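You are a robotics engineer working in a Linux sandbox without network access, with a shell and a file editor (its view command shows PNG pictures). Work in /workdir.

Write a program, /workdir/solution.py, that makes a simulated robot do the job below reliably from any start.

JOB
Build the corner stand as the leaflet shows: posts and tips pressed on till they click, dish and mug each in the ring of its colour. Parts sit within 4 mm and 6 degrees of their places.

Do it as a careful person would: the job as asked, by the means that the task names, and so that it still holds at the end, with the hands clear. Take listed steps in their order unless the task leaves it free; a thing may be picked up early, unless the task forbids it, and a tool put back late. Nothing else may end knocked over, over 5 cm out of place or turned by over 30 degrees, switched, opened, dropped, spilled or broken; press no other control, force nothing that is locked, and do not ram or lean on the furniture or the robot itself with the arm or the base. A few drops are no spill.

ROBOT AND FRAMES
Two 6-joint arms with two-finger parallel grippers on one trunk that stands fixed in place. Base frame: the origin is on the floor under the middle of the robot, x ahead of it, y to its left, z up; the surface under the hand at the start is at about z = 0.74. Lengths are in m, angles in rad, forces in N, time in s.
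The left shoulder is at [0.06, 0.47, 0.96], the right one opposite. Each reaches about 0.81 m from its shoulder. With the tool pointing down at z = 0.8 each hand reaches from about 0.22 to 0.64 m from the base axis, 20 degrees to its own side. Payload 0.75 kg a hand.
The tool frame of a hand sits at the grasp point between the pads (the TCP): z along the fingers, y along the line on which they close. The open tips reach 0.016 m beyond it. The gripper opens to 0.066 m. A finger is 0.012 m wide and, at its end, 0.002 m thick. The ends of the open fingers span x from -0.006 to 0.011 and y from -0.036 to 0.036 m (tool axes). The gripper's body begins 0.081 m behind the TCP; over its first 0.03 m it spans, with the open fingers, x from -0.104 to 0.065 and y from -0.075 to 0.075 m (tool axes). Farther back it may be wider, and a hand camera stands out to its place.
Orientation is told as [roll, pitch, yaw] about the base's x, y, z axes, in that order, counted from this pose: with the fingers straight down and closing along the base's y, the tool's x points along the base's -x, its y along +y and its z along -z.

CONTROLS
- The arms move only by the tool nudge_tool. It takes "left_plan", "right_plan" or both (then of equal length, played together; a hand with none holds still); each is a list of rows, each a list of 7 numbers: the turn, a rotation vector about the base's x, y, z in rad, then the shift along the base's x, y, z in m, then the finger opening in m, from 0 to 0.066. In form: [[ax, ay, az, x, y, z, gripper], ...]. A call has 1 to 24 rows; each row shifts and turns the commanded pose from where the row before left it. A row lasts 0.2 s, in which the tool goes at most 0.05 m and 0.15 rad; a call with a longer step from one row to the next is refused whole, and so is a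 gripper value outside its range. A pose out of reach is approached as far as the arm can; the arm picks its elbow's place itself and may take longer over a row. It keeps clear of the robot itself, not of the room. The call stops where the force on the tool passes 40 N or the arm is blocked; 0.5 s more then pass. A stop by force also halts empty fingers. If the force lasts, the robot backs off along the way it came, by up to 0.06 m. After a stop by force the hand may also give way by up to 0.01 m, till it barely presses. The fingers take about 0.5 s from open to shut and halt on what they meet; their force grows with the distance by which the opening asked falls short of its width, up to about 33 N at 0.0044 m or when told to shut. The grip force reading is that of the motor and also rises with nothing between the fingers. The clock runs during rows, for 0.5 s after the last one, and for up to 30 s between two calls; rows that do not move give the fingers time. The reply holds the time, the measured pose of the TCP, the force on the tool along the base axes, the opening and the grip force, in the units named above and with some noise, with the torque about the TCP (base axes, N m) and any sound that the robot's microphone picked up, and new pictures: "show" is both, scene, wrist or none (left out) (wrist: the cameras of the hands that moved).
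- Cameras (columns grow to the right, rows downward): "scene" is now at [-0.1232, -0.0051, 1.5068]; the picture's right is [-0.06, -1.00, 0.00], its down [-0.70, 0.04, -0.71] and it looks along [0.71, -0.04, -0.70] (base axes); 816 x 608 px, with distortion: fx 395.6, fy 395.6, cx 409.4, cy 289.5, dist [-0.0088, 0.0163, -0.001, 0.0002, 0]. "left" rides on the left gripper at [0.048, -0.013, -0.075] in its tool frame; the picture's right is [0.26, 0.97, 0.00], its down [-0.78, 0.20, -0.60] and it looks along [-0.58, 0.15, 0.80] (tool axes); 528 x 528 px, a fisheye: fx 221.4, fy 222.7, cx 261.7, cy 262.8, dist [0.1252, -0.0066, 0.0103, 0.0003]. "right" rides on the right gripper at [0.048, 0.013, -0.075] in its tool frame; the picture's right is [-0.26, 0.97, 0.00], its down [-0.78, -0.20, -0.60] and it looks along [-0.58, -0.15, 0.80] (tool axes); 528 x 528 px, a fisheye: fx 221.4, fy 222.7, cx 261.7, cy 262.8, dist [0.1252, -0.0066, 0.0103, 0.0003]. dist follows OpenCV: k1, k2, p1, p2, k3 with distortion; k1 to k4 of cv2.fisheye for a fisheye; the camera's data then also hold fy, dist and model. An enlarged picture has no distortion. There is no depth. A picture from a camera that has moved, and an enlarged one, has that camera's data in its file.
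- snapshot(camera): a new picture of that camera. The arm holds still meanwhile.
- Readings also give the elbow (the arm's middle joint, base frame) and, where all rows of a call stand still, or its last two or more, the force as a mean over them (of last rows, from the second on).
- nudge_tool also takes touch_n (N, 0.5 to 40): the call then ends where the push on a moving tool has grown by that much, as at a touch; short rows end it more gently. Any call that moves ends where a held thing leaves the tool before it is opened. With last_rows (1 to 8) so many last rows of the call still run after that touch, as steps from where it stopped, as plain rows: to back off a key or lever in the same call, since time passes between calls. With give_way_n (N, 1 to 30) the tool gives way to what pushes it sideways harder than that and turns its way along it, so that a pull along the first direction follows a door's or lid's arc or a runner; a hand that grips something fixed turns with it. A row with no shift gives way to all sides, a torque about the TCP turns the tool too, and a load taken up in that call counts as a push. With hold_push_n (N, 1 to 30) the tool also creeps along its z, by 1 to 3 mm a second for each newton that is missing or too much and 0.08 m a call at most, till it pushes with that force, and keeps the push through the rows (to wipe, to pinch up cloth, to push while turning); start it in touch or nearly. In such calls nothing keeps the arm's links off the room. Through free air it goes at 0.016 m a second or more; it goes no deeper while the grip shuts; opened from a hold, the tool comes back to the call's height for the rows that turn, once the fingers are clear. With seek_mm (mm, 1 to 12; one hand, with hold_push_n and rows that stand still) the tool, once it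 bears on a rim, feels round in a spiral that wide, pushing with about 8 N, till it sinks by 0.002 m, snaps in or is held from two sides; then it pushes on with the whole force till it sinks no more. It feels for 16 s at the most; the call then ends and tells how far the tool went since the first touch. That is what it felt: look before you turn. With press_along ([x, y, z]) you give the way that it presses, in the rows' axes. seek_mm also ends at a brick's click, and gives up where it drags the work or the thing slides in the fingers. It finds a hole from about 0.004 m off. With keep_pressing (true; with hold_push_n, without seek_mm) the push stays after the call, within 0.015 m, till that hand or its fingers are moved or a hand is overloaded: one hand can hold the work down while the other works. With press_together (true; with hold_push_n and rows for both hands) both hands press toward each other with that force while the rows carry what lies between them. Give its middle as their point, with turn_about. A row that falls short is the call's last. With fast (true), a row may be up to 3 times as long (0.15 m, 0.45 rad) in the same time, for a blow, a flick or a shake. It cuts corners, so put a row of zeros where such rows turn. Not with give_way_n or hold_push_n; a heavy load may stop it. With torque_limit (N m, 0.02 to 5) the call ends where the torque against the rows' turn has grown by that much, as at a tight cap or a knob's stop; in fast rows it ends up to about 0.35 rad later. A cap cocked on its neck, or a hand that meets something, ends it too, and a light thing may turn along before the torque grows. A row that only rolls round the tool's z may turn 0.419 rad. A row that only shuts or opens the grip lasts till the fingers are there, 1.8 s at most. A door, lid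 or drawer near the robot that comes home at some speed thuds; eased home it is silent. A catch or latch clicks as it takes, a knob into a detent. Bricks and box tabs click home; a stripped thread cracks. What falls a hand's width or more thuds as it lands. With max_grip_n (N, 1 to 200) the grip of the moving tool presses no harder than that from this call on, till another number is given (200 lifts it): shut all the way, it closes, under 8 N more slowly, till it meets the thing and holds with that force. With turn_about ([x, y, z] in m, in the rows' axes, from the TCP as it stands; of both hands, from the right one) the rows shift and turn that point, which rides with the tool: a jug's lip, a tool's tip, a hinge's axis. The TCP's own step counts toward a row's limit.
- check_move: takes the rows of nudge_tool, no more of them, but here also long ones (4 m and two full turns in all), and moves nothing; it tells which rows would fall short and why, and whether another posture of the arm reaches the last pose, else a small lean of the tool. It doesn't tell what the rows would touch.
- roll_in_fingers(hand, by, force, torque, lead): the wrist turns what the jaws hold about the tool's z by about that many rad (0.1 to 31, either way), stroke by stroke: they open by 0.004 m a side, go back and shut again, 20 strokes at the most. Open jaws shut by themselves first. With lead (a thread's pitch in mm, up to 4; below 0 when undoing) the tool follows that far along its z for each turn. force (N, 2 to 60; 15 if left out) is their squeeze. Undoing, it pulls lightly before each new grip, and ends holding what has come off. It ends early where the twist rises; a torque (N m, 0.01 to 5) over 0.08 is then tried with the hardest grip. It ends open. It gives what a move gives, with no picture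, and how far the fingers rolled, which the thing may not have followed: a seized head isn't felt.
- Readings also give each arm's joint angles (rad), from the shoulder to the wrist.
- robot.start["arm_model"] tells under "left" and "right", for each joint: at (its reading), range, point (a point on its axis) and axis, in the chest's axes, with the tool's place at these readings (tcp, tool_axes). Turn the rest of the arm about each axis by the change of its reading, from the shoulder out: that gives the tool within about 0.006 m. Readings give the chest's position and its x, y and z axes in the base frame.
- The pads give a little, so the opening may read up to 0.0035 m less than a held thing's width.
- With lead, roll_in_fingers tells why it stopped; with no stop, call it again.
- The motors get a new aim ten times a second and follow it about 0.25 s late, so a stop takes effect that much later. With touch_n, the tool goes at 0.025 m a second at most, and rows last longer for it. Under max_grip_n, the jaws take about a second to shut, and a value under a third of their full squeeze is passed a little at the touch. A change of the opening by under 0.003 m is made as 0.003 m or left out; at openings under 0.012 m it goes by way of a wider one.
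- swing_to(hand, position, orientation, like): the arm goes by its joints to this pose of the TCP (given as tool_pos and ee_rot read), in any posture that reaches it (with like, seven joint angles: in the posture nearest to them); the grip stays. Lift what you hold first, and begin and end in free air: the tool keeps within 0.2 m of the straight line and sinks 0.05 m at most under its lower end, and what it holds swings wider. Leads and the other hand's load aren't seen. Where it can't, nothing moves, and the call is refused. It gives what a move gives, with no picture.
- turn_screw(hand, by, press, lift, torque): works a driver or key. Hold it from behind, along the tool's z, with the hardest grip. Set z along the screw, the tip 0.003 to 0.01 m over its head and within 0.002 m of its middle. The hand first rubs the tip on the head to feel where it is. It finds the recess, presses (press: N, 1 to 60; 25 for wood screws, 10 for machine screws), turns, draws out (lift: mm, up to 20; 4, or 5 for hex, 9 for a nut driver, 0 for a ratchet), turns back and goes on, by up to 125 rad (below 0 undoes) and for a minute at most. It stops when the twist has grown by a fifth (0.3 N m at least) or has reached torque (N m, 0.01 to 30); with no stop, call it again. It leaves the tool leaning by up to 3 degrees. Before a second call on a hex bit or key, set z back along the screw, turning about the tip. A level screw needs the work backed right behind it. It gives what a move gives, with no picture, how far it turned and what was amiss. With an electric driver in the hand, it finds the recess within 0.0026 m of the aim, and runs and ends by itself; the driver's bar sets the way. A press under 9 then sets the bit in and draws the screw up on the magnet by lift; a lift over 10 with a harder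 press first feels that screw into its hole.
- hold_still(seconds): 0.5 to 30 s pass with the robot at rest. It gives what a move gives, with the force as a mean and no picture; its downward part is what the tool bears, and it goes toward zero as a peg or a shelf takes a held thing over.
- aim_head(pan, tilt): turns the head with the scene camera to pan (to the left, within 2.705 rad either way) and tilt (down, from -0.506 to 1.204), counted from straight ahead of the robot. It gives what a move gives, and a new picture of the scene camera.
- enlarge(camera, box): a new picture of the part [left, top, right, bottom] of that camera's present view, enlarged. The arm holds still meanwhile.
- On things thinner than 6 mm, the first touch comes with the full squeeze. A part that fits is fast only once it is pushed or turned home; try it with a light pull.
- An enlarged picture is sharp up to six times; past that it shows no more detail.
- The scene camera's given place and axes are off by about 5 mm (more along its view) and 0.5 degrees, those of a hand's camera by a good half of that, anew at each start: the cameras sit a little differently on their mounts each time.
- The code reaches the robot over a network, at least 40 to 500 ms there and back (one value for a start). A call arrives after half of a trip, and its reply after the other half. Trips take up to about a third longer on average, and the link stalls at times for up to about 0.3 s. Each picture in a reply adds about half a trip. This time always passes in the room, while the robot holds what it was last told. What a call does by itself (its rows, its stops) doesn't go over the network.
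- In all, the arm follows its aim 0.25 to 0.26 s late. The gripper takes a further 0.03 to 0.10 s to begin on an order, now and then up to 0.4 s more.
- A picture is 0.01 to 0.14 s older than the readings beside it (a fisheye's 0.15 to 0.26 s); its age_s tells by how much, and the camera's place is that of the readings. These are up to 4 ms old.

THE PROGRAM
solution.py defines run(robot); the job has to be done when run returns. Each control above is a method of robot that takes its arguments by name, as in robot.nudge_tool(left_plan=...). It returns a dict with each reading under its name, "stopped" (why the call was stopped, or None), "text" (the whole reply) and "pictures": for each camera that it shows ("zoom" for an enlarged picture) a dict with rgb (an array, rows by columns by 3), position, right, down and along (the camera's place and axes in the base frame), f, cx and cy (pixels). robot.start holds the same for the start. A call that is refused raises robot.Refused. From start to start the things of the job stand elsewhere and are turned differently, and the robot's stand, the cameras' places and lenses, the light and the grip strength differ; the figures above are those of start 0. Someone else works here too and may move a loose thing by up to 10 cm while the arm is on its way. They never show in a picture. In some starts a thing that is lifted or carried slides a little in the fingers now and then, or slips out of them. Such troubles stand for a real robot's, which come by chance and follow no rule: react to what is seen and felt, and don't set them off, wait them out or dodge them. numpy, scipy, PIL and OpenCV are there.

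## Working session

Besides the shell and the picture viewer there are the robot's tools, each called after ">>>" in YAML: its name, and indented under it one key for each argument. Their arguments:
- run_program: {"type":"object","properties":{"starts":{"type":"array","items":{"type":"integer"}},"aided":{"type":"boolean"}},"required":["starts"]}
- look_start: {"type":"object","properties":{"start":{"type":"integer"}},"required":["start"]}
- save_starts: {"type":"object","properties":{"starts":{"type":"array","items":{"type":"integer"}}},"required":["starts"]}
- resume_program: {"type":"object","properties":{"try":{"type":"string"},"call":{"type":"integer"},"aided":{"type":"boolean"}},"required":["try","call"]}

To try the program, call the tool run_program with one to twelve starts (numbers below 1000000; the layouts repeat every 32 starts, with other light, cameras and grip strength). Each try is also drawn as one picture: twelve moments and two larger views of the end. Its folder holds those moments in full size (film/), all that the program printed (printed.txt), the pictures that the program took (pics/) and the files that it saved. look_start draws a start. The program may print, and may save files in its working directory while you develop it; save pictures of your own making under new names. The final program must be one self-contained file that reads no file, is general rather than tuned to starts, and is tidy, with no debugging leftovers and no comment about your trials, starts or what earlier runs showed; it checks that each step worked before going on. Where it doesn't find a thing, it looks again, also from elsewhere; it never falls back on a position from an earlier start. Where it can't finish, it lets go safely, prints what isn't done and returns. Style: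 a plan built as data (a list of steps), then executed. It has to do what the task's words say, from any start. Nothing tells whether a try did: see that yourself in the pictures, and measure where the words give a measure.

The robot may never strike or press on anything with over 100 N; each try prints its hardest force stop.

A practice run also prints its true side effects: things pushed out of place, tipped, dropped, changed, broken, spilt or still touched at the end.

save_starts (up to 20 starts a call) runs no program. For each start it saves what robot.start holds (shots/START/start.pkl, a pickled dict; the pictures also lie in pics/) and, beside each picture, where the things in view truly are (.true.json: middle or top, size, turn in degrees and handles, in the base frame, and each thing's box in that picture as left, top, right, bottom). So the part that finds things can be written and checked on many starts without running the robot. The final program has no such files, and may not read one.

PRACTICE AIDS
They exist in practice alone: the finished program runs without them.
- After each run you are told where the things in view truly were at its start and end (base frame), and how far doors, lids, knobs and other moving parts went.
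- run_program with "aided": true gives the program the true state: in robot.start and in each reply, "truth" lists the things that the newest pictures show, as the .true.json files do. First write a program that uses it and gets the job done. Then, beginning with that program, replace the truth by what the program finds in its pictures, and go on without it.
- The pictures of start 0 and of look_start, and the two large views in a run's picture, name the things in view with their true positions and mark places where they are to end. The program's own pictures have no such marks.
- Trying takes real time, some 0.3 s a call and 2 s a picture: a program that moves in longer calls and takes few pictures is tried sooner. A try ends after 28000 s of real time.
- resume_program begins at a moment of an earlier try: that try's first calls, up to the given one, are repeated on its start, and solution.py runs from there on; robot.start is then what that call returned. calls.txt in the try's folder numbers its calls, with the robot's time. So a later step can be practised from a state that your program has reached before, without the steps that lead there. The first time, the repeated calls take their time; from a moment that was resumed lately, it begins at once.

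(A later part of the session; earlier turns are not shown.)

```bash
cd /workdir && cat src/d_vision.py
```

```text
# ----------------------------------------------------------------------------
# Pictures, and fitting the models' edges to them
# ----------------------------------------------------------------------------

GRADIENT_UNIT = 1e-4


def camera_pose(picture):
    u, _, v = np.linalg.svd(np.array([picture["right"], picture["down"], picture["along"]], float).T)
    return pose(picture["position"], u @ v)


def features(rgb):
    """Brightness, orange against blue and green, on the scale of LOOKS."""
    red, green, blue = np.moveaxis(np.float32(rgb), -1, 0)
    total = red + green + blue + 30
    return np.stack([0.12 * np.log(total / 3), (red - blue) / total, (green - (red + blue) / 2) / total], -1)


def sample(image, pixels):
    flat = np.asarray(pixels, np.float32).reshape(-1, 2)
    grid = np.resize(flat, (len(flat) // 1024 + 1, 1024, 2))
    values = cv2.remap(image, grid, None, cv2.INTER_LINEAR, borderMode=cv2.BORDER_REPLICATE)
    return values.reshape(-1, image.shape[2])[:len(flat)].reshape(*np.shape(pixels)[:-1], image.shape[2])


class Rig:
    """What a camera rides on."""

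    def __init__(self, frame):
        self.pose = frame


class View:
    """A picture taken by a camera that sits at `mount` on `rig`."""

    def __init__(self, picture, rig, mount=np.eye(4)):
        self.rig, self.mount = rig, mount
        self.focal = np.array([picture["f"], picture.get("fy", picture["f"])], float)
        self.middle = np.array([picture["cx"], picture["cy"]], float)
        self.model, self.dist = picture.get("model"), picture.get("dist")
        self.rgb = np.ascontiguousarray(picture["rgb"], np.uint8)
        self.size = np.array(self.rgb.shape[1::-1])
        self.gradients = {}

    @property
    def pose(self):
        return self.rig.pose @ self.mount

    @property
    def eye(self):
        return self.pose[:3, 3]

    def project(self, points):
        p = apply(inv(self.pose), points)
        if self.model == "fisheye":
            angle = np.arctan2(np.hypot(p[..., :1], p[..., 1:2]), p[..., 2:])
            xy = unit(p[..., :2]) * angle * np.polyval([*self.dist[::-1], 1], angle ** 2)
        else:
            xy = p[..., :2] / np.maximum(p[..., 2:], 1e-4)
            if self.model:
                k1, k2, p1, p2, k3 = self.dist
                r2 = np.minimum((xy ** 2).sum(-1, keepdims=True), 4.0)
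                xy = xy * (np.polyval([k3, k2, k1, 1], r2) + 2 * xy @ [[p2], [p1]]) + r2 * [p2, p1]
        return xy * self.focal + self.middle

    def rays(self, pixels):
        xy = (pixels - self.middle) / self.focal
        if self.model == "fisheye":
            angles = np.linspace(0, 1.7, 600)
            angle = np.interp(norm(xy, axis=1), angles * np.polyval([*self.dist[::-1], 1], angles ** 2), angles)
            local = np.c_[unit(xy) * np.sin(angle)[:, None], np.cos(angle)]
        else:
            if self.model:
                xy = cv2.undistortPoints(xy[:, None], np.eye(3), np.array(self.dist, float))[:, 0]
            local = unit(np.c_[xy, np.ones(len(xy))])
        return local @ self.pose[:3, :3].T

    def shows(self, pixels, border=4):
        inside = ((pixels > border) & (pixels < self.size - 1 - border)).all(-1)
        if self.model == "fisheye":
            inside &= norm(pixels - self.middle, axis=-1) < 275
        return inside

    def scale_at(self, point):
        """About how many pixels a metre takes at that point."""
        return self.focal[0] / norm(point - self.eye)

    def detail(self, point):
        """The same, but nothing where the point is not in the picture."""
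        return self.scale_at(point) * self.shows(self.project(point), 15)

    def gradient(self, blur):
        """The steps of the features along the rows and the columns, as high as they are at an edge.

        It takes little memory: it counts in whole GRADIENT_UNITs, and is the smaller the more it is blurred.
        """
        if blur not in self.gradients:
            down, right = np.gradient(cv2.GaussianBlur(features(self.rgb), (0, 0), blur), axis=(0, 1))
            steps = np.dstack([right, down]) * float(2.5 * np.hypot(blur, 1) / GRADIENT_UNIT)
            self.gradients[blur] = cv2.resize(steps, (self.size // int(blur)).tolist()).astype(np.int16)
        return self.gradients[blur]


class Edges:
    """The points of a thing's edges at which a view should show a change of colour."""

    def __init__(self, view, thing, things, spacing=5.0):
        self.view, self.thing = view, thing
        eye, scale = view.eye, view.scale_at(thing.centre)
        pieces = [piece for solid in thing.solids
                  for piece in solid.edges(apply(inv(thing.pose), eye), max(spacing / scale, 0.0006))]
        local, along = (np.vstack(part) for part in zip(*pieces))
        points, along = apply(thing.pose, local), along @ thing.pose[:3, :3].T
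        shown = view.shows(view.project(points)) & ((points - eye) @ view.pose[:3, Z] > 0.005)
        local, points, along = local[shown], points[shown], along[shown]
        across = unit(np.cross(points - eye, along))
        beside = points + np.multiply.outer([-2.5 / scale - 0.0003, -0.0003, 0.0003, 2.5 / scale + 0.0003], across)
        depth, material, owner = (a.reshape(4, -1) for a in cast(things, eye, unit(beside - eye).reshape(-1, 3)))
        changes = np.nan_to_num(np.diff(LOOK[material], axis=0))
        change, (before, size, after) = changes[1], norm(changes, axis=2)
        front = np.argmin(depth[1:3], axis=0) + 1, np.arange(len(points))
        keep = ((owner[front] == things.index(thing)) & (abs(depth[front] - norm(points - eye, axis=1)) < 0.008)
                & (size > 0.05) & (np.maximum(before, after) < 0.35 * size))
        for fickle, foils in FICKLE.items():
            keep &= (material != MATERIAL[fickle]).all(0) | np.isin(material, [MATERIAL[foil] for foil in foils]).any(0)
        self.local, self.change, self.wooden = local[keep], change[keep], WOODEN[material[:, keep]].all(0)
        self.outward = -np.diff((owner[1:3, keep] == things.index(thing)).astype(int), axis=0)[0]
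        self.pixels = self.targets = view.project(points[keep])
        self.normals = unit(view.project(points[keep] + 1e-4 * along[keep]) - self.pixels)[:, ::-1] * [1, -1]
        side = view.project(points[keep] + 1e-4 * across[keep]) - self.pixels
        self.normals *= np.sign((side * self.normals).sum(1, keepdims=True))
        self.found = np.zeros(len(self.local), bool)

    def __len__(self):
        return len(self.local)

    def strength(self, steps, some=slice(None)):
        """The share of the expected change that is in these steps; between two kinds of wood any change counts."""
        change = np.float32(self.change[some])
        expected = (steps * (change / (change ** 2).sum(1, keepdims=True))).sum(-1)
        return np.where(self.wooden[some], np.hypot(2 * steps[..., 0], steps[..., 1]) / 0.13, expected)

    def search(self, reach):
        """Looks up to `reach` pixels across each edge for the change of colour."""
        offsets = np.arange(-reach - 4, reach + 4.1, 0.5)[:, None]
        line, along = self.pixels + offsets[..., None] * self.normals, self.normals[:, ::-1] * [1, -1]
        strip = np.mean([sample(self.view.rgb, line + k * along) for k in (-1.5, 0, 1.5)], axis=0)
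        step = self.strength(8 * gaussian_filter1d(features(strip), 2.0, axis=0, order=1))
        peak = (step >= np.roll(step, 1, 0)) & (step > np.roll(step, -1, 0)) & (abs(offsets) <= reach)
        merit = np.where(peak, np.minimum(step, 1.2) * np.exp(-(offsets / (1.3 * reach)) ** 2), 0)
        best, points = merit.argmax(0), np.arange(len(self))
        self.found = (merit[best, points] > 0) & (step[best, points] > 0.17)
        # The features tell which edge it is, but lean toward its dark side: the plain colours tell where it lies.
        slope = norm(gaussian_filter1d(strip, 1.5, axis=0, order=1), axis=-1)
        best = np.where(abs(offsets - offsets[best, 0]) <= 1.5, slope, 0).argmax(0).clip(1, len(offsets) - 2)
        before, top, after = (slope[best + k, points] for k in (-1, 0, 1))
        offset = offsets[best, 0] + 0.25 * np.clip((before - after) / np.minimum(before - 2 * top + after, -1e-9), -1, 1)
        self.targets = self.pixels + np.where(self.found, offset, 0)[:, None] * self.normals

    def errors(self):
        return ((self.targets - self.view.project(apply(self.thing.pose, self.local))) * self.normals).sum(1)

    def contrast(self, gradient, pixels, some=slice(None)):
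        """For each set of places of the points: how well the edges show there, 1 at best."""
        steps = sample(gradient, (pixels + 0.5) * (gradient.shape[1::-1] / self.view.size) - 0.5)
        x, y = np.float32(GRADIENT_UNIT * self.normals[some]).T[..., None]
        across = self.strength(x * steps[..., :3] + y * steps[..., 3:], some)
        along = self.strength(y * steps[..., :3] - x * steps[..., 3:], some)
        return np.clip(2.5 * (across - abs(along)), -0.3, 1).mean(-1)

    def motion(self, body):
        """How the points move in the picture with a twist of a body."""
        sign = self.thing.moves_with(body) - (body is self.view.rig)
        if not sign:
            return np.zeros((len(self), 2, 6))
        points = apply(self.thing.pose, self.local)
        here = self.view.project(points)
        shift = np.stack([self.view.project(points + 1e-5 * axis) - here for axis in np.eye(3)], -1) / 1e-5
        return sign * np.concatenate([shift, np.cross((points - body.pose[:3, 3])[:, None], shift)], -1)

    def slopes(self, free):
        """How the errors fall with a twist of each free body."""
        return np.hstack([np.einsum("ij,ijk->ik", self.normals, self.motion(body)) for body in free])


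def all_edges(views, things, subjects):
    return [edges for view in views for thing in subjects if len(edges := Edges(view, thing, things))]


def likeness(views, things, subjects):
    """How well the subjects' edges show in the pictures (1 at best), and how many points of them are in sight."""
    edges = all_edges(views, things, subjects)
    count = sum(map(len, edges))
    return sum(len(e) * e.contrast(e.view.gradient(1), e.pixels) for e in edges) / (count + 3), count


def move_body(body, twist, things):
    """Twists a body, and with it what it holds."""
    before = body.pose
    body.pose = twisted(before, twist)
    for thing in things:
        if thing is not body and thing.moves_with(body):
            thing.pose = body.pose @ inv(before) @ thing.pose


def hunt(views, things, subjects, body, covariance, effort=1.0):
    """Tries many likely twists of a body, and applies the one that lays the edges best on the pictures."""
    edges = all_edges(views, things, subjects)
    if not edges:
        return
    some = slice(None, None, sum(map(len, edges)) // 200 + 1)
    root = np.linalg.cholesky(covariance)
    motions = [e.motion(body)[some] @ root for e in edges]
    shares = np.array([len(m) for m in motions]) / sum(map(len, motions))
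    random, best = np.random.default_rng(0), np.zeros((1, 6))
    for width, count in zip((1.3, 0.45, 0.2, 0.1), (effort * np.array([4000, 2000, 1000, 1000])).astype(int)):
        tries = np.vstack([best, np.resize(best, (count, 6)) + width * random.standard_normal((count, 6))])
        score = -0.004 * (tries ** 2).sum(1)
        for e, motion, share in zip(edges, motions, shares):
            blur = 2 ** int(np.log2(np.clip(width * np.median(norm(motion, axis=(1, 2))) / 2.5, 1, 8)))
            for batch in np.array_split(np.arange(len(tries)), len(tries) // 1000 + 1):
                pixels = e.pixels[some] + np.tensordot(tries[batch], motion, (1, 2))
                score[batch] += share * e.contrast(e.view.gradient(blur), pixels, some)
        best = tries[np.argsort(-score)[:25]]
    move_body(body, root @ best[0], things)


def fit(views, things, subjects, priors, reaches=(8, 5, 3), starts=None):
    """Moves the bodies in `priors` (body: covariance) till the subjects' edges lie on the pictures.

    `starts` has the poses from which some priors count. Returns the covariance of each body.
    """
    free = list(priors)
    firmness = block_diag(*[inv(priors[body]) for body in free])
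    moved = np.concatenate([twist_between((starts or {}).get(body, body.pose), body.pose) for body in free])
    for reach in reaches:
        edges = all_edges(views, things, subjects)
        for e in edges:
            e.search(reach)
        slopes = [e.slopes(free) for e in edges]
        for width in (0.6 * reach, 0.35 * reach, 0.25 * reach):
            normal, pull = firmness.copy(), -firmness @ moved
            for e, slope in zip(edges, slopes):
                noise = np.hypot(1.0, 0.00025 * e.view.scale_at(e.thing.centre))
                errors = e.errors()
                weight = e.found / (1 + (errors / width) ** 2) ** 2 / noise ** 2
                # A whole outline may show a little too wide or too narrow: that tells nothing of the distance.
                swell = weight * e.outward
                weighted = slope.T * weight - np.outer(slope.T @ swell, swell) / (swell @ e.outward + 2 / noise ** 2)
                normal += weighted @ slope
                pull += weighted @ errors
            step = np.linalg.solve(normal, pull)
            moved = moved + step
            for body, twist in zip(free, step.reshape(-1, 6)):
                move_body(body, twist, things)
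    covariance = inv(normal)
    return {body: covariance[6 * k:6 * k + 6, 6 * k:6 * k + 6] for k, body in enumerate(free)}


def scan(view, things, floors, kind, attitudes, within):
    """Scores and poses at which one more thing, resting on one of the floors, would fit the picture."""
    grid = np.mgrid[0:view.size[1]:3, 0:view.size[0]:3][::-1]
    pixels = grid.reshape(2, -1).T
    rays = view.rays(pixels)
    depth, material, _ = cast(floors, view.eye, rays)
    spots = view.eye + rays * np.minimum(depth, 9)[:, None]
    explained = np.isfinite(cast([thing for thing in things if thing not in floors], view.eye, rays)[0])
    explained = cv2.dilate(explained.reshape(grid.shape[1:]).astype(np.float32), np.ones((3, 3)))
    gradient = view.gradient(1.5 if kind in ROUND else 2.5)
    gradient = gradient * (1 - cv2.resize(explained, gradient.shape[1::-1]))[..., None]
    usable = np.flatnonzero(view.shows(pixels) & within(spots))
    patches = np.c_[pixels // (0.25 * view.focal), material][usable]
    guesses = []
    for patch in np.unique(patches, axis=0):
        places = spots[usable[(patches == patch).all(1)]]
        middle, floor = places.mean(0), "table or tray" if kind == "base" else list(LOOKS)[int(patch[2])]
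        backdrop = Thing("floor", pose(middle), [box((-2, 2), (-2, 2), (-0.02, 0), floor)])
        for attitude in attitudes:
            thing = Thing(kind, pose(middle) @ attitude)
            edges = Edges(view, thing, [thing, backdrop], 3.0)
            if len(edges) < 10:
                continue
            points, shifts = apply(thing.pose, edges.local), places - middle
            for count, keep in ((14, len(shifts) // 30 + 10), (60, 25)):
                some = slice(None, None, max(1, len(points) // count))
                scores = edges.contrast(gradient, view.project(points[some] + shifts[:, None]), some)
                order = np.argsort(-scores)[:keep]
                shifts, scores = shifts[order], scores[order]
            guesses += zip(scores, pose(shifts) @ thing.pose)
    return guesses


def colouring(view, things, thing):
    """How well a view shows a thing's colours; the base must not show a shelf's ring, nor a tray the table's wood."""
    pixels = view.project(thing.centre) + thing.size * view.scale_at(thing.centre) * DISC
    pixels = pixels[view.shows(pixels)]
    _, material, owner = cast(things, view.eye, view.rays(pixels))
    own, shown = owner == things.index(thing), features(sample(view.rgb, pixels))[:, 1:]
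    if not own.any():
        return 1.0
    orange, green = shown[own].T
    if thing.kind == "base":
        return max(0, 1 - 20 * np.mean((orange < -0.15) | (green > 0.12)))
    if thing.kind == "tray":
        return np.clip(1.5 - 2 * np.mean(orange > np.percentile(shown[:, 0], (10, 75)).mean()), 0, 1)
    hues = LOOK[material[own], 1:]
    coloured = norm(hues, axis=1) > 0.2
    right = coloured & ((shown[own] * hues).sum(1) > 0.35 * (hues ** 2).sum(1))
    return min(1, 1.3 * (right.sum() + 1) / (coloured.sum() + 1))
```

```bash
cd /workdir && cat src/e_arm.py
```

```text
# ----------------------------------------------------------------------------
# The arms
# ----------------------------------------------------------------------------

OPEN = 0.066
ROW_SHIFT, ROW_TURN, MAX_ROWS = 0.045, 0.135, 24
FINGERS_DOWN = about(Y, np.pi)

# Waist, shoulder, elbow, forearm roll, wrist and tool roll: all zero with the arm stretched straight ahead.
JOINT_AXES = (Z, Y, Y, X, Y, X)
JOINT_LOW = np.array([-2.0, -2.7, 0.45, -2.9, 0.22, -2.9])
JOINT_HIGH = np.array([2.0, -0.17, 2.7, 2.9, 2.12, 2.9])
SLACK = np.array([1.4, 11.0, 5.0, 2.2, 2.8, 1.8]) * 1e-3  # half of each joint's friction band, rad
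STIFFNESS = np.array([76.0, 295.0, 295.0, 62.0, 125.0, 10.0])  # of each joint's motor, N m per rad


def leaning(heading, lean):
    """The tool's pose with the fingers leaning from straight down toward a heading."""
    return about(Z, heading) @ about(Y, -np.asarray(lean)) @ FINGERS_DOWN


class Linkage:
    """The kinematics of an arm."""

    def __init__(self, model, chest):
        joints = np.array([*np.array(model["point"])[[1, 3, 5]], model["tcp"]]) + chest
        self.shoulder = joints[0]
        self.upper, self.fore, self.hand = norm(np.diff(joints, axis=0), axis=1)

    def frames(self, joints):
        """The frame at each joint, and last that of the tool."""
        frames = [pose(self.shoulder)]
        for axis, angle, length in zip(JOINT_AXES, joints.T, (0, self.upper, self.fore, 0, 0, self.hand)):
            frames.append(frames[-1] @ about(axis, angle) @ pose((length, 0, 0)))
        return frames[:-1] + [frames[-1] @ about(Y, np.pi / 2)]

    def tool(self, joints):
        return self.frames(joints)[-1]

    def joints(self, tools, least_bend=0.0):
        """The joint angles for poses of the tool; a pose out of reach is drawn in toward the shoulder."""
        x, y, z = (tools[..., :3, 3] - self.hand * tools[..., :3, Z] - self.shoulder).T
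        cosine = (x * x + y * y + z * z - self.upper ** 2 - self.fore ** 2) / (2 * self.upper * self.fore)
        waist, bend = np.arctan2(y, x), np.arccos(np.clip(cosine, -1, np.cos(least_bend)))
        pitch = -np.arctan2(z, np.hypot(x, y)) - np.arctan2(np.sin(bend), self.upper / self.fore + np.cos(bend))
        wrist = about(Y, -pitch - bend) @ about(Z, -waist) @ tools @ about(Y, -np.pi / 2)
        return np.stack([waist, pitch, bend, np.arctan2(wrist[..., 1, 0], -wrist[..., 2, 0]),
                         np.arccos(np.clip(wrist[..., 0, 0], -1, 1)),
                         np.arctan2(wrist[..., 0, 1], wrist[..., 0, 2])], -1)

    def jacobian(self, joints, point=(0, 0, 0)):
        """How a point of the tool moves and turns with each joint."""
        *frames, tool = self.frames(joints)
        axes = np.array([frame[:3, axis] for frame, axis in zip(frames, JOINT_AXES)])
        return np.vstack([np.cross(axes, apply(tool, point) - np.array(frames)[:, :3, 3]).T, axes.T])


class Arm:
    """One arm. Its `pose` is where the tool truly is: the readings, corrected by what the cameras saw."""

    def __init__(self, robot, name):
        self.robot, self.name, self.side = robot, name, 1 if name == "left" else -1
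        self.linkage = Linkage(robot.start["arm_model"][name], np.array(robot.start["chest position"]))
        # The errors of the readings: in the joints, in the shoulder's place, in the tool's frame,
        # and one in the tool's frame that wanders as the arm moves.
        self.error, self.wander = np.zeros(21), spread(0.0012, 0.007)
        self.covariance = block_diag(np.diag(np.square([0.025, 0.01, 0.015, 0.06, 0.03, 0.03, 0.008, 0.008, 0.003])),
                                     spread(0.003, 0.012), self.wander)
        self.hand, self.limbs = (Thing(kind, pose(), hand_solids(self.side, OPEN)) for kind in ("hand", "limbs"))
        self.held, self.clicked, self.joints, self.bad_postures = None, False, np.zeros(6), []
        self.read(robot.start)
        self.camera = Rig(inv(self.pose) @ camera_pose(robot.start["pictures"][name]))
        # The motors' aim lies beyond the joints by a sag, and by the friction band on the side last taken up.
        self.aim, self.sag, self.slack, self.opening = self.joints, np.zeros(6), np.zeros(6), OPEN

    @property
    def pose(self):
        return self.hand.pose

    def reading(self, name):
        return np.array(self.reply[f"{self.name}_{name}"], float)

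    def read(self, reply):
        self.reply = reply
        self.clicked |= "snap" in str(reply.get("heard"))
        axes = Rotation.from_euler("xyz", self.reading("ee_rot")).as_matrix()
        joints = self.linkage.joints(pose(self.reading("tool_pos"), axes) @ FINGERS_DOWN)
        kept = np.exp(-norm(joints - self.joints))
        fade = np.r_[np.ones(15), np.full(6, kept)]
        self.error, self.covariance = fade * self.error, np.outer(fade, fade) * self.covariance
        self.covariance[15:, 15:] += (1 - kept ** 2) * self.wander
        self.joints, self.gap = joints, float(self.reading("finger_gap"))
        before, self.hand.pose = self.pose, self.true_pose(joints)
        if self.held:
            self.held.pose = self.pose @ inv(before) @ self.held.pose
        self.hand.reshape(hand_solids(self.side, self.gap))
        self.limbs.reshape(limb_solids([frame[:3, 3] for frame in self.linkage.frames(joints + self.error[:6])[1:4]]))

    def tool_error(self):
        return twisted(pose(), self.error[9:15] + self.error[15:])

    def true_pose(self, joints):
        return pose(self.error[6:9]) @ self.linkage.tool(joints + self.error[:6]) @ self.tool_error()

    def joints_for(self, goals, least_bend=0.0):
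        tools = pose(-self.error[6:9]) @ goals @ inv(self.tool_error())
        return self.linkage.joints(tools, least_bend + self.error[2]) - self.error[:6]

    def heading(self, point):
        x, y, _ = point - self.linkage.shoulder
        return np.arctan2(y, x)

    def bringing(self, frame, height):
        """The tool's pose that brings the held part to a height over a frame."""
        return raised(frame, height) @ inv(self.held.pose) @ self.pose

    def error_slopes(self):
        axes = block_diag(self.pose[:3, :3], self.pose[:3, :3])
        return np.hstack([self.linkage.jacobian(self.joints + self.error[:6]), np.eye(6, 3), axes, axes])

    def doubt(self):
        """The covariance of the tool's true pose."""
        slopes = self.error_slopes()
        return slopes @ self.covariance @ slopes.T + spread(0.0002, 0.001)

    def looseness(self, slide):
        """The covariance of the held thing's pose; it slides between the pads more readily than across them."""
        axes, lever = self.pose[:3, :3], self.held.place - self.pose[:3, 3]
        carry = np.block([[axes, np.cross(axes.T, lever).T], [np.zeros((3, 3)), axes]])
        return carry @ np.diag(np.square([slide, 0.0007, slide, 0.025, 20 * slide, 0.025])) @ carry.T

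    def learn(self, doubt_left):
        """Takes over a pose of the hand that was found in a picture."""
        slopes, doubt = self.error_slopes(), self.doubt()
        gain = self.covariance @ slopes.T @ inv(doubt)
        for _ in range(3):
            self.error = self.error + gain @ twist_between(self.true_pose(self.joints), self.pose)
        self.error[15:] += slopes[:, 15:].T @ twist_between(self.true_pose(self.joints), self.pose)
        self.covariance = self.covariance - gain @ (doubt - doubt_left) @ gain.T

    def play(self, aims, free=True):
        """Leads the motors' aim through a list of joint angles."""
        rows, before = [], self.joints
        for aim in aims:
            twist = twist_between(self.linkage.tool(self.aim), self.linkage.tool(aim))
            count = int(max(norm(twist[:3]) / ROW_SHIFT, norm(twist[3:]) / ROW_TURN)) + 1
            rows += [[*map(float, np.roll(twist / count, 3)), float(self.opening)]] * count
            self.aim = aim
        for first in range(0, len(rows), MAX_ROWS):
            self.read(self.robot.nudge_tool(**{f"{self.name}_plan": rows[first:first + MAX_ROWS]}))
            stop = self.reply["stopped"] or next((key for key in self.reply if "out of reach" in key), None)
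            if stop:
                self.aim, self.slack = self.joints + self.sag + self.strain(), np.zeros(6)
                raise Trouble(f"the {self.name} arm stopped: {stop}")
        if free:
            lag, moved = self.aim - self.joints - self.sag, self.joints - before
            excess = lag - np.where(moved * self.slack > 0.002, self.slack * SLACK, np.clip(lag, -SLACK, SLACK))
            self.sag = self.sag + excess * (1.0 if norm(moved) > 0.15 else 0.5)

    def strain(self):
        """How far the motors' aim lies beyond the joints, going by the force that is read."""
        load = np.r_[self.reading("ft_force"), self.reading("torque")]
        return -self.linkage.jacobian(self.joints).T @ load / STIFFNESS

    def aims_along(self, path):
        """The aims that lead through a list of joint angles, with each joint's friction band taken up."""
        aims = []
        for joints, target in zip([self.joints, *path], path):
            self.slack = np.where(abs(target - joints) > 2e-4, np.sign(target - joints), self.slack)
            aims.append(target + self.sag + self.slack * SLACK)
        return aims

    def follow(self, path, free=True):
        """Goes through a list of joint angles and comes to rest gently."""
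        *path, last, end = [self.joints, *path]
        self.play(self.aims_along([*path, last, *easing(last, end)][1:]), free)

    def move(self, goal, stride=0.02, free=True):
        """Goes to a true pose along a straight line."""
        twist = twist_between(self.pose, goal)
        count = int(max(norm(twist[:3]) / stride, norm(twist[3:]) / 0.08)) + 1
        line = np.array([twisted(self.pose, twist * k / count) for k in range(1, count + 1)])
        path = self.joints_for(line, JOINT_LOW[2] - 0.05)
        if abs(np.diff([self.joints, *path], axis=0)).max() > 0.8:
            raise Trouble(f"the {self.name} wrist cannot follow a straight line here")
        self.follow(path, free)

    def settle(self, goal, point, across=0.0007, angle=0.025, tries=4):
        """Brings a point of the tool to where it would be at the goal, as nearly as a few small steps can."""
        tolerance = np.array([across, across, 0.002, angle, angle, angle])
        for _ in range(tries):
            miss = twist_between(self.pose @ pose(point), goal @ pose(point))
            if norm(miss[:2]) < across and (abs(miss) < tolerance).all():
                return
            jacobian = self.linkage.jacobian(self.joints + self.error[:6], point)
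            step = self.least_step(jacobian / tolerance[:, None], miss / tolerance)
            self.play(easing(self.aim, np.where(step == 0, self.aim, self.aims_along([self.joints + step])[0])))

    def least_step(self, jacobian, miss):
        """The joints' step for a small miss; a joint turns back through its friction band only if it must."""
        choices = []
        for still in itertools.product((False, True), repeat=2):
            moving, step = ~np.array([False, *still, False, False, False]), np.zeros(6)
            step[moving] = np.linalg.lstsq(jacobian[:, moving], miss, rcond=None)[0]
            scatter = moving * (0.0003 + 0.15 * abs(step) + 0.1 * SLACK * abs(np.sign(step) - self.slack))
            choices.append((norm(jacobian @ step - miss) ** 2 + norm(jacobian * scatter) ** 2, step))
        return min(choices, key=lambda choice: choice[0])[1]

    def press(self, goal, point, forces):
        """Presses down at a point of the tool with one force after the other, and keeps the tool straight over the goal.

        It ends early at a click, or where the tool sinks away.
        """
        def held():
            return self.joints_for(raised(goal, self.pose[2, 3] - goal[2, 3]))

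        start, trim = self.pose, np.zeros(6)
        for force in forces:
            levers = -self.linkage.jacobian(self.joints + self.error[:6], point)[Z]
            self.slack = np.clip(levers / 0.05, -1, 1) * (force > 0)
            aim = held() + self.sag + self.slack * SLACK + trim + force * levers / STIFFNESS
            self.play(np.linspace(self.aim, aim, 4)[1:], free=False)
            LOG("press", self, force, goal)
            if self.clicked or self.pose[2, 3] < start[2, 3] - 0.007:
                return
            trim += 0.5 * (held() - self.joints)

    def grip(self, opening):
        self.opening = opening
        self.rest()

    def rest(self):
        self.play([self.aim], free=False)


def easing(start, end):
    return [start + share * (end - start) for share in (0.6, 0.9, 1.0)]
```

```bash
cd /workdir && cat src/f_scene.py
```

```text
# ----------------------------------------------------------------------------
# What is where
# ----------------------------------------------------------------------------

REACH_LOW, REACH_HIGH = np.array([0.17, -0.7]), np.array([0.87, 0.85])
CAMERA_DOUBT = spread(0.005, 0.01)
LOOK_ALIKES = [("tray",), ("leaflet",), FLAT, ("post",), ("mug",), ("dish",), ("tip",)]
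SEEN = 0.35  # the least likeness of a thing that is taken to be there


def attitudes_of(kind):
    """Lists of the ways in which a thing may rest, the usual ones first."""
    if kind == "tray":
        return [upright(kind, 60)[:30]]
    if kind == "leaflet":
        return [about(Z, np.linspace(-0.4, 0.4, 11))]
    if kind not in ROUND:
        return [upright(kind, 40)]
    if kind == "tip":
        return [[pose(), *lying(kind, 12)]]
    return [[pose()]] + ([lying(kind, 32)] if kind in LYING_RADIUS else [])


def sliding(thing, shift):
    """The covariance of a thing that may have slid on what it rests on; a lying post may have an end on something."""
    rise = shift / 2 if thing.kind == "post" and thing.lies else 1e-5
    return spread(shift, rise / thing.size, rise, shift / thing.size)


def overlapping(low, high, count):
    """Some spans that overlap and together reach from low to high."""
    marks = np.linspace(low, high, 2 * count + 2)
    return zip(marks[0::2], marks[3::2])


def overlaps(thing, others):
    """Whether a thing would stand where one of the others is."""
    spots = thing.centre[:2] + thing.size * DISC
    spots = spots[heights([thing], spots)[1] >= 0]
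    return (heights(others, spots)[0] > thing.corners[:, Z].min() + 0.004).mean() > 0.08


class Scene:
    """The things on the table, as the cameras have seen them."""

    def __init__(self, robot, arms):
        self.robot, self.arms = robot, arms
        self.table = Thing("table", pose((0.4, 0.08, TABLE_TOP)))
        self.things = [self.table]
        self.head = Rig(camera_pose(robot.start["pictures"]["scene"]))
        self.doubted = []  # places at which a hand's camera did not show what was expected

    @property
    def bodies(self):
        """The things and the arms."""
        return self.things + [body for arm in self.arms for body in (arm.hand, arm.limbs)]

    def of_kind(self, *kinds):
        return [thing for thing in self.things if thing.kind in kinds]

    def loose(self, *kinds):
        return [thing for thing in self.of_kind(*kinds) if not thing.holder]

    def missing(self, kind):
        return STOCK[kind] - len(self.of_kind(kind))

    def work_area(self):
        """The near right and the far left corner of the part of the table that the arms can reach."""
        corners = self.table.corners[:, :2]
        return np.maximum(corners.min(0) + 0.01, REACH_LOW), np.minimum(corners.max(0) - 0.01, REACH_HIGH)

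    def in_work_area(self, points):
        low, high = self.work_area()
        return ((points[:, :2] > low) & (points[:, :2] < high)).all(1)

    def aim_head(self):
        x, y, z = np.r_[np.mean(self.work_area(), axis=0), TABLE_TOP] - self.head.pose[:3, 3]
        reply = self.robot.aim_head(pan=float(np.arctan2(y, x)), tilt=float(np.arctan2(-z, np.hypot(x, y))))
        self.head.pose = camera_pose(reply["pictures"]["scene"])

    def view(self, arm=None, points=None):
        """A new picture by an arm's camera or else the head's, enlarged round some points if they are given."""
        camera, *carrier = (arm.name, arm.hand, arm.camera.pose) if arm else ("scene", self.head)
        if points is None:
            return View(self.robot.snapshot(camera=camera)["pictures"][camera], *carrier)
        whole = View(self.robot.start["pictures"][camera], *carrier)
        pixels = whole.project(points)
        size = whole.size * np.clip((np.ptp(pixels, axis=0) / whole.size).max() * 1.1, 1 / 6, 0.9)
        corner = np.clip((pixels.min(0) + pixels.max(0) - size) / 2, 0, whole.size - size)
        reply = self.robot.enlarge(camera=camera, box=[int(side) for side in (*corner, *(corner + size))])
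        return View(reply["pictures"]["zoom"], *carrier)

    def calibrate_camera(self, arm):
        """Finds how the camera sits on the hand, from where it shows the open fingertips."""
        pictures = [self.robot.start["pictures"][arm.name], self.robot.snapshot(camera=arm.name)["pictures"][arm.name]]
        views = [View(picture, arm.camera) for picture in pictures]
        fingers = Thing("fingers", pose(), fingertips(OPEN, "finger"))
        things = [fingers, Thing("backdrop", pose(), [box((-5, 5), (-5, 5), (0.3, 0.4), "paper")])]
        start, doubt = arm.camera.pose, spread(0.003, 0.004)
        hunt(views, things, [fingers], arm.camera, doubt)
        fit(views, things, [fingers], {arm.camera: doubt / 4}, (4, 3, 3), {arm.camera: start})
        LOG("camera", arm.name, twist_between(start, arm.camera.pose), likeness(views, things, [fingers]))

    def landmarks(self):
        return [thing for thing in self.of_kind(*STOCK) if thing.kind != "leaflet" and not thing.in_hand]

    def refine(self, views, head_doubt):
        """Lays all known things on the head's pictures, and so finds how the head truly stands."""
        landmarks = self.landmarks()
        fit(views, self.bodies, landmarks,
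            {self.head: head_doubt, **{thing: sliding(thing, 0.01) for thing in landmarks if not thing.holder}})

    def survey(self, zoom=1):
        """Checks from the head that every thing is where it was, and looks for those that are not."""
        tiles = itertools.product(*map(overlapping, *self.work_area(), (zoom, 4 * zoom)))
        views = [self.view(), *[self.view(points=level(list(itertools.product(*tile)), TABLE_TOP)) for tile in tiles]]
        if self.landmarks():
            self.follow_stand(views)
            self.refine(views, CAMERA_DOUBT / 25)
        for thing in filter(self.is_free, self.landmarks()):
            quality, share = self.sighting(views, thing)
            LOG("recheck", thing, quality, share)
            if quality < (1.3 * SEEN if thing.kind == "tray" else SEEN / 2) and share > 0.4:
                self.things.remove(thing)
        self.search(views)

    def follow_stand(self, views):
        """Finds the stand again, with all that is on it, if it has been moved."""
        for base in self.of_kind("base"):
            parts = [thing for thing in self.things if thing.moves_with(base)]
            before, best = base.pose, likeness(views, self.bodies, parts)[0]
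            if best < SEEN:
                for shift in (0.05, 0.015):
                    hunt(views[:1], self.bodies, parts, base, spread(shift, 1e-4, 1e-4, 4 * shift))
                if likeness(views, self.bodies, parts)[0] < best:
                    move_body(base, twist_between(base.pose, before), self.things)

    def sighting(self, views, thing):
        """The likeness of a thing to these views, and the share of its outline that nothing hides."""
        bodies = self.bodies + [thing] * (thing not in self.things)
        quality, count = likeness(views, bodies, [thing])
        quality *= colouring(max(views, key=lambda view: view.detail(thing.centre)), bodies, thing)
        return quality, count / (likeness(views, [self.table, thing], [thing])[1] + 1)

    def search(self, views):
        """Looks in these views for the things whose places are not known, at last also on the base and the shelves."""
        from_head = views[0].rig is self.head
        for kinds in LOOK_ALIKES if from_head else LOOK_ALIKES[2:]:
            grounds = [("table",) if "tray" in kinds else ("table", "tray")] + [FLAT] * (kinds[0] in ROUND)
            for ground, attitudes in itertools.product(grounds, attitudes_of(kinds[0])):
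                if not any(map(self.missing, kinds)):
                    break
                guess = functools.partial(self.guesses, kinds, attitudes, self.of_kind(*ground))
                shown, guesses = views, guess(views[1:] if from_head and kinds[0] in ROUND else views[:1])
                if from_head and "tip" in kinds and self.arms:
                    shown = self.close_ups(guesses)
                    guesses = guess(shown)
                self.find(kinds, shown, guesses)
                if from_head and kinds[0] in ("tray", "base"):
                    self.refine(views, CAMERA_DOUBT)
                if "tray" in kinds:
                    self.settle_trays()

    def settle_trays(self):
        """Places the table by the trays, and forgets the parts that were taken to rest lower than a tray's floor."""
        trays = self.of_kind("tray")
        if not self.missing("tray"):
            self.table.pose = pose(np.mean([tray.place for tray in trays], axis=0))
        for part in self.loose(*PARTS):
            if self.is_free(part) and overlaps(part, trays):
                self.things.remove(part)

    def is_free(self, thing):
        """Whether a thing is not clicked fast and carries nothing."""
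        return not thing.fast and not any(other.holder is thing for other in self.things)

    def close_ups(self, things):
        views = []
        for thing in things:
            if not any(view.shows(view.project(thing.centre), 60) for view in views):
                views.append(self.view(points=thing.centre[None]))
        return views

    def guesses(self, kinds, attitudes, floors, views):
        """Things at the poses at which a quick scan of the views finds their outline best."""
        kind, count = kinds[0], 2 * sum(map(self.missing, kinds)) + 4
        scanned = [guess for view in views for guess in scan(view, self.bodies, floors, kind, attitudes, self.in_work_area)]
        chosen, places = [], 0
        for score, frame in sorted(scanned, key=lambda guess: -guess[0]):
            thing = Thing(kind, frame)
            near = [other for other in chosen if norm(other.centre - thing.centre) < 0.35 * thing.size + 0.005]
            if places == count or score < SEEN / 2:
                break
            if (len(near) < 4 and all(norm(twist_between(other.pose, frame)[3:]) > 0.7 for other in near)
                    and (kind not in ROUND or self.in_work_area(thing.corners).all())):
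                chosen.append(thing)
                places += not near
        return chosen

    def find(self, kinds, views, guesses):
        """Adds the best matches among some guesses for the missing things of kinds that have the same outline."""
        candidates = [Thing(kind, guess.pose) for guess in guesses for kind in kinds if self.missing(kind)]
        for thing in candidates:
            self.slide_to_fit(views, thing)

        def merit(thing):
            others = self.of_kind("tray") if thing.kind == "tray" else self.of_kind(*PARTS, "leaflet")
            if not self.missing(thing.kind) or overlaps(thing, others):
                return 0
            quality, share = self.sighting(views, thing)
            return quality * min(1, 2 * share) * 0.6 ** self.doubts(thing)

        while candidates:
            merits = {thing: merit(thing) for thing in candidates}
            best = max(merits, key=merits.get)
            LOG("found", best.kind, merits[best], best, False, sorted(merits.values())[::-1])
            if merits[best] < (0.7 * SEEN if best.kind == "tray" else SEEN):
                return
            self.things.append(best)
            candidates = [thing for thing in candidates if thing is not best and merits[thing] > SEEN / 2]

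    def slide_to_fit(self, views, thing):
        """Slides a resting thing to where it fits the views best, and gives its likeness there."""
        bodies = self.bodies + [thing] * (thing not in self.things)
        hunt(views, bodies, [thing], thing, sliding(thing, 0.002 + 0.06 * thing.size), 0.25)
        fit(views, bodies, [thing], {thing: sliding(thing, 0.004)}, (5, 3))
        return likeness(views, bodies, [thing])[0]

    def doubts(self, thing):
        return sum(norm(thing.centre - place) < 0.008 for place in self.doubted)

    def doubt(self, thing):
        """Notes that a thing may not be where it was seen; a small one on the table is then looked for anew."""
        self.doubted.append(thing.centre)
        if thing.kind in ROUND and not thing.holder and thing.corners[:, Z].min() < TABLE_TOP + 0.01:
            self.things.remove(thing)

    def look(self, arm, part=None, support=None):
        """Finds from an arm's camera where its hand truly is, and where the things near it are.

        The part is the one that the hand is about to take, holds or has let go. Unless it stands on the table,
        the head's camera looks at it from a second side.
        """
        arm.rest()
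        views = [self.view(arm)]
        landmarks = [thing for thing in self.landmarks() if norm(thing.centre - views[0].eye) < 0.35 + thing.size]
        starts = {body: body.pose for body in (self.head, *self.bodies)}
        priors = {arm.hand: arm.doubt(), **{thing: sliding(thing, 0.0015) for thing in landmarks if not thing.holder}}
        hunt(views, self.bodies, landmarks, arm.hand, 2 * arm.doubt())
        if part and (support or part.in_hand or part.lies):
            views.append(self.view(points=np.vstack([thing.corners for thing in (part, support) if thing])))
            priors[self.head] = CAMERA_DOUBT / 10
            if support and support.holder:
                priors[support] = sliding(support, 0.0005)
            fit(views, self.bodies, [thing for thing in landmarks if thing is not part], priors, (6,), starts)
        if part:
            priors[part] = self.hunt_held(views, arm) if part.in_hand else self.hunt_resting(views, part, support)
        subjects = landmarks + [part] * (part not in (None, *landmarks))
        doubts = fit(views, self.bodies, subjects, priors,
                     starts={body: frame for body, frame in starts.items() if body is not part})
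        LOG("look", self, arm, part, views, subjects, starts,
            (likeness(views[:1], self.bodies, landmarks)[0], likeness(views, self.bodies, [part])[0] if part else 1))
        unseen = self.unseen(views, landmarks, part, support)
        # What is only seen in passing keeps the place that the head found for it.
        updated = [] if unseen else [arm.hand, part, support and support.root]
        for body, frame in starts.items():
            if body is self.head or not any(body.moves_with(other) for other in updated):
                body.pose = frame
        if unseen:
            raise Trouble(f"the {arm.name} camera does not show the {unseen} where expected")
        arm.learn(doubts[arm.hand] + spread(0.0004, 0.002))
        return views

    def hunt_held(self, views, arm):
        """Finds a held part again if it has slid in the fingers, and gives the covariance of its pose."""
        part, slide = arm.held, 0.001
        for reach in (0.003, 0.01):
            expected, before = part.pose, likeness(views, self.bodies, [part])[0]
            if reach > 0.003 and before > SEEN:
                break
            hunt(views, self.bodies, [part], part, arm.looseness(reach))
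            if likeness(views, self.bodies, [part])[0] > before + 0.15:
                slide = 0.003
            else:
                part.pose = expected
        return arm.looseness(slide)

    def hunt_resting(self, views, part, support):
        """Finds a resting part, and which way round a lying one is; gives the covariance of its pose."""
        doubt = spread(0.002, 0.03) if support else sliding(part, 0.004)
        hunt(views, self.bodies, [part], part, doubt)
        if part.lies:
            ways = [part.pose, pose(part.centre) @ about(Z, np.pi) @ pose(-part.centre) @ part.pose]
            ways += [pose(part.centre - LYING_RADIUS["tip"] * UP)] * (part.kind == "tip")
            fits = []
            for way in ways:
                part.pose = way
                fits.append((self.slide_to_fit(views, part) + 0.05 * (way is ways[0]), part.pose))
            LOG("ways", [round(fitted[0], 2) for fitted in fits])
            part.pose = max(fits, key=lambda fitted: fitted[0])[1]
        return doubt

    def unseen(self, views, landmarks, part, support):
        """Names what the views ought to show and do not; away from the table the other parts do not matter."""
        quality, count = likeness(views[:1], self.bodies, [thing for thing in landmarks
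                                                           if not support or thing.root is support.root])
        if quality < SEEN and (count > 40 or not support):
            return "things near it"
        others = [thing for thing in landmarks if not (support or thing.holder or self.doubts(thing))]
        for thing in filter(None, [part, support, *others]):
            quality, count = likeness(views, self.bodies, [thing])
            if thing is part:
                gone = quality < (SEEN / 2 if support or part.in_hand else SEEN)
            else:
                gone = count > 40 and quality < (SEEN if thing is support else SEEN / 4)
            if gone:
                self.doubt(thing)
                return thing.kind
        return None
```

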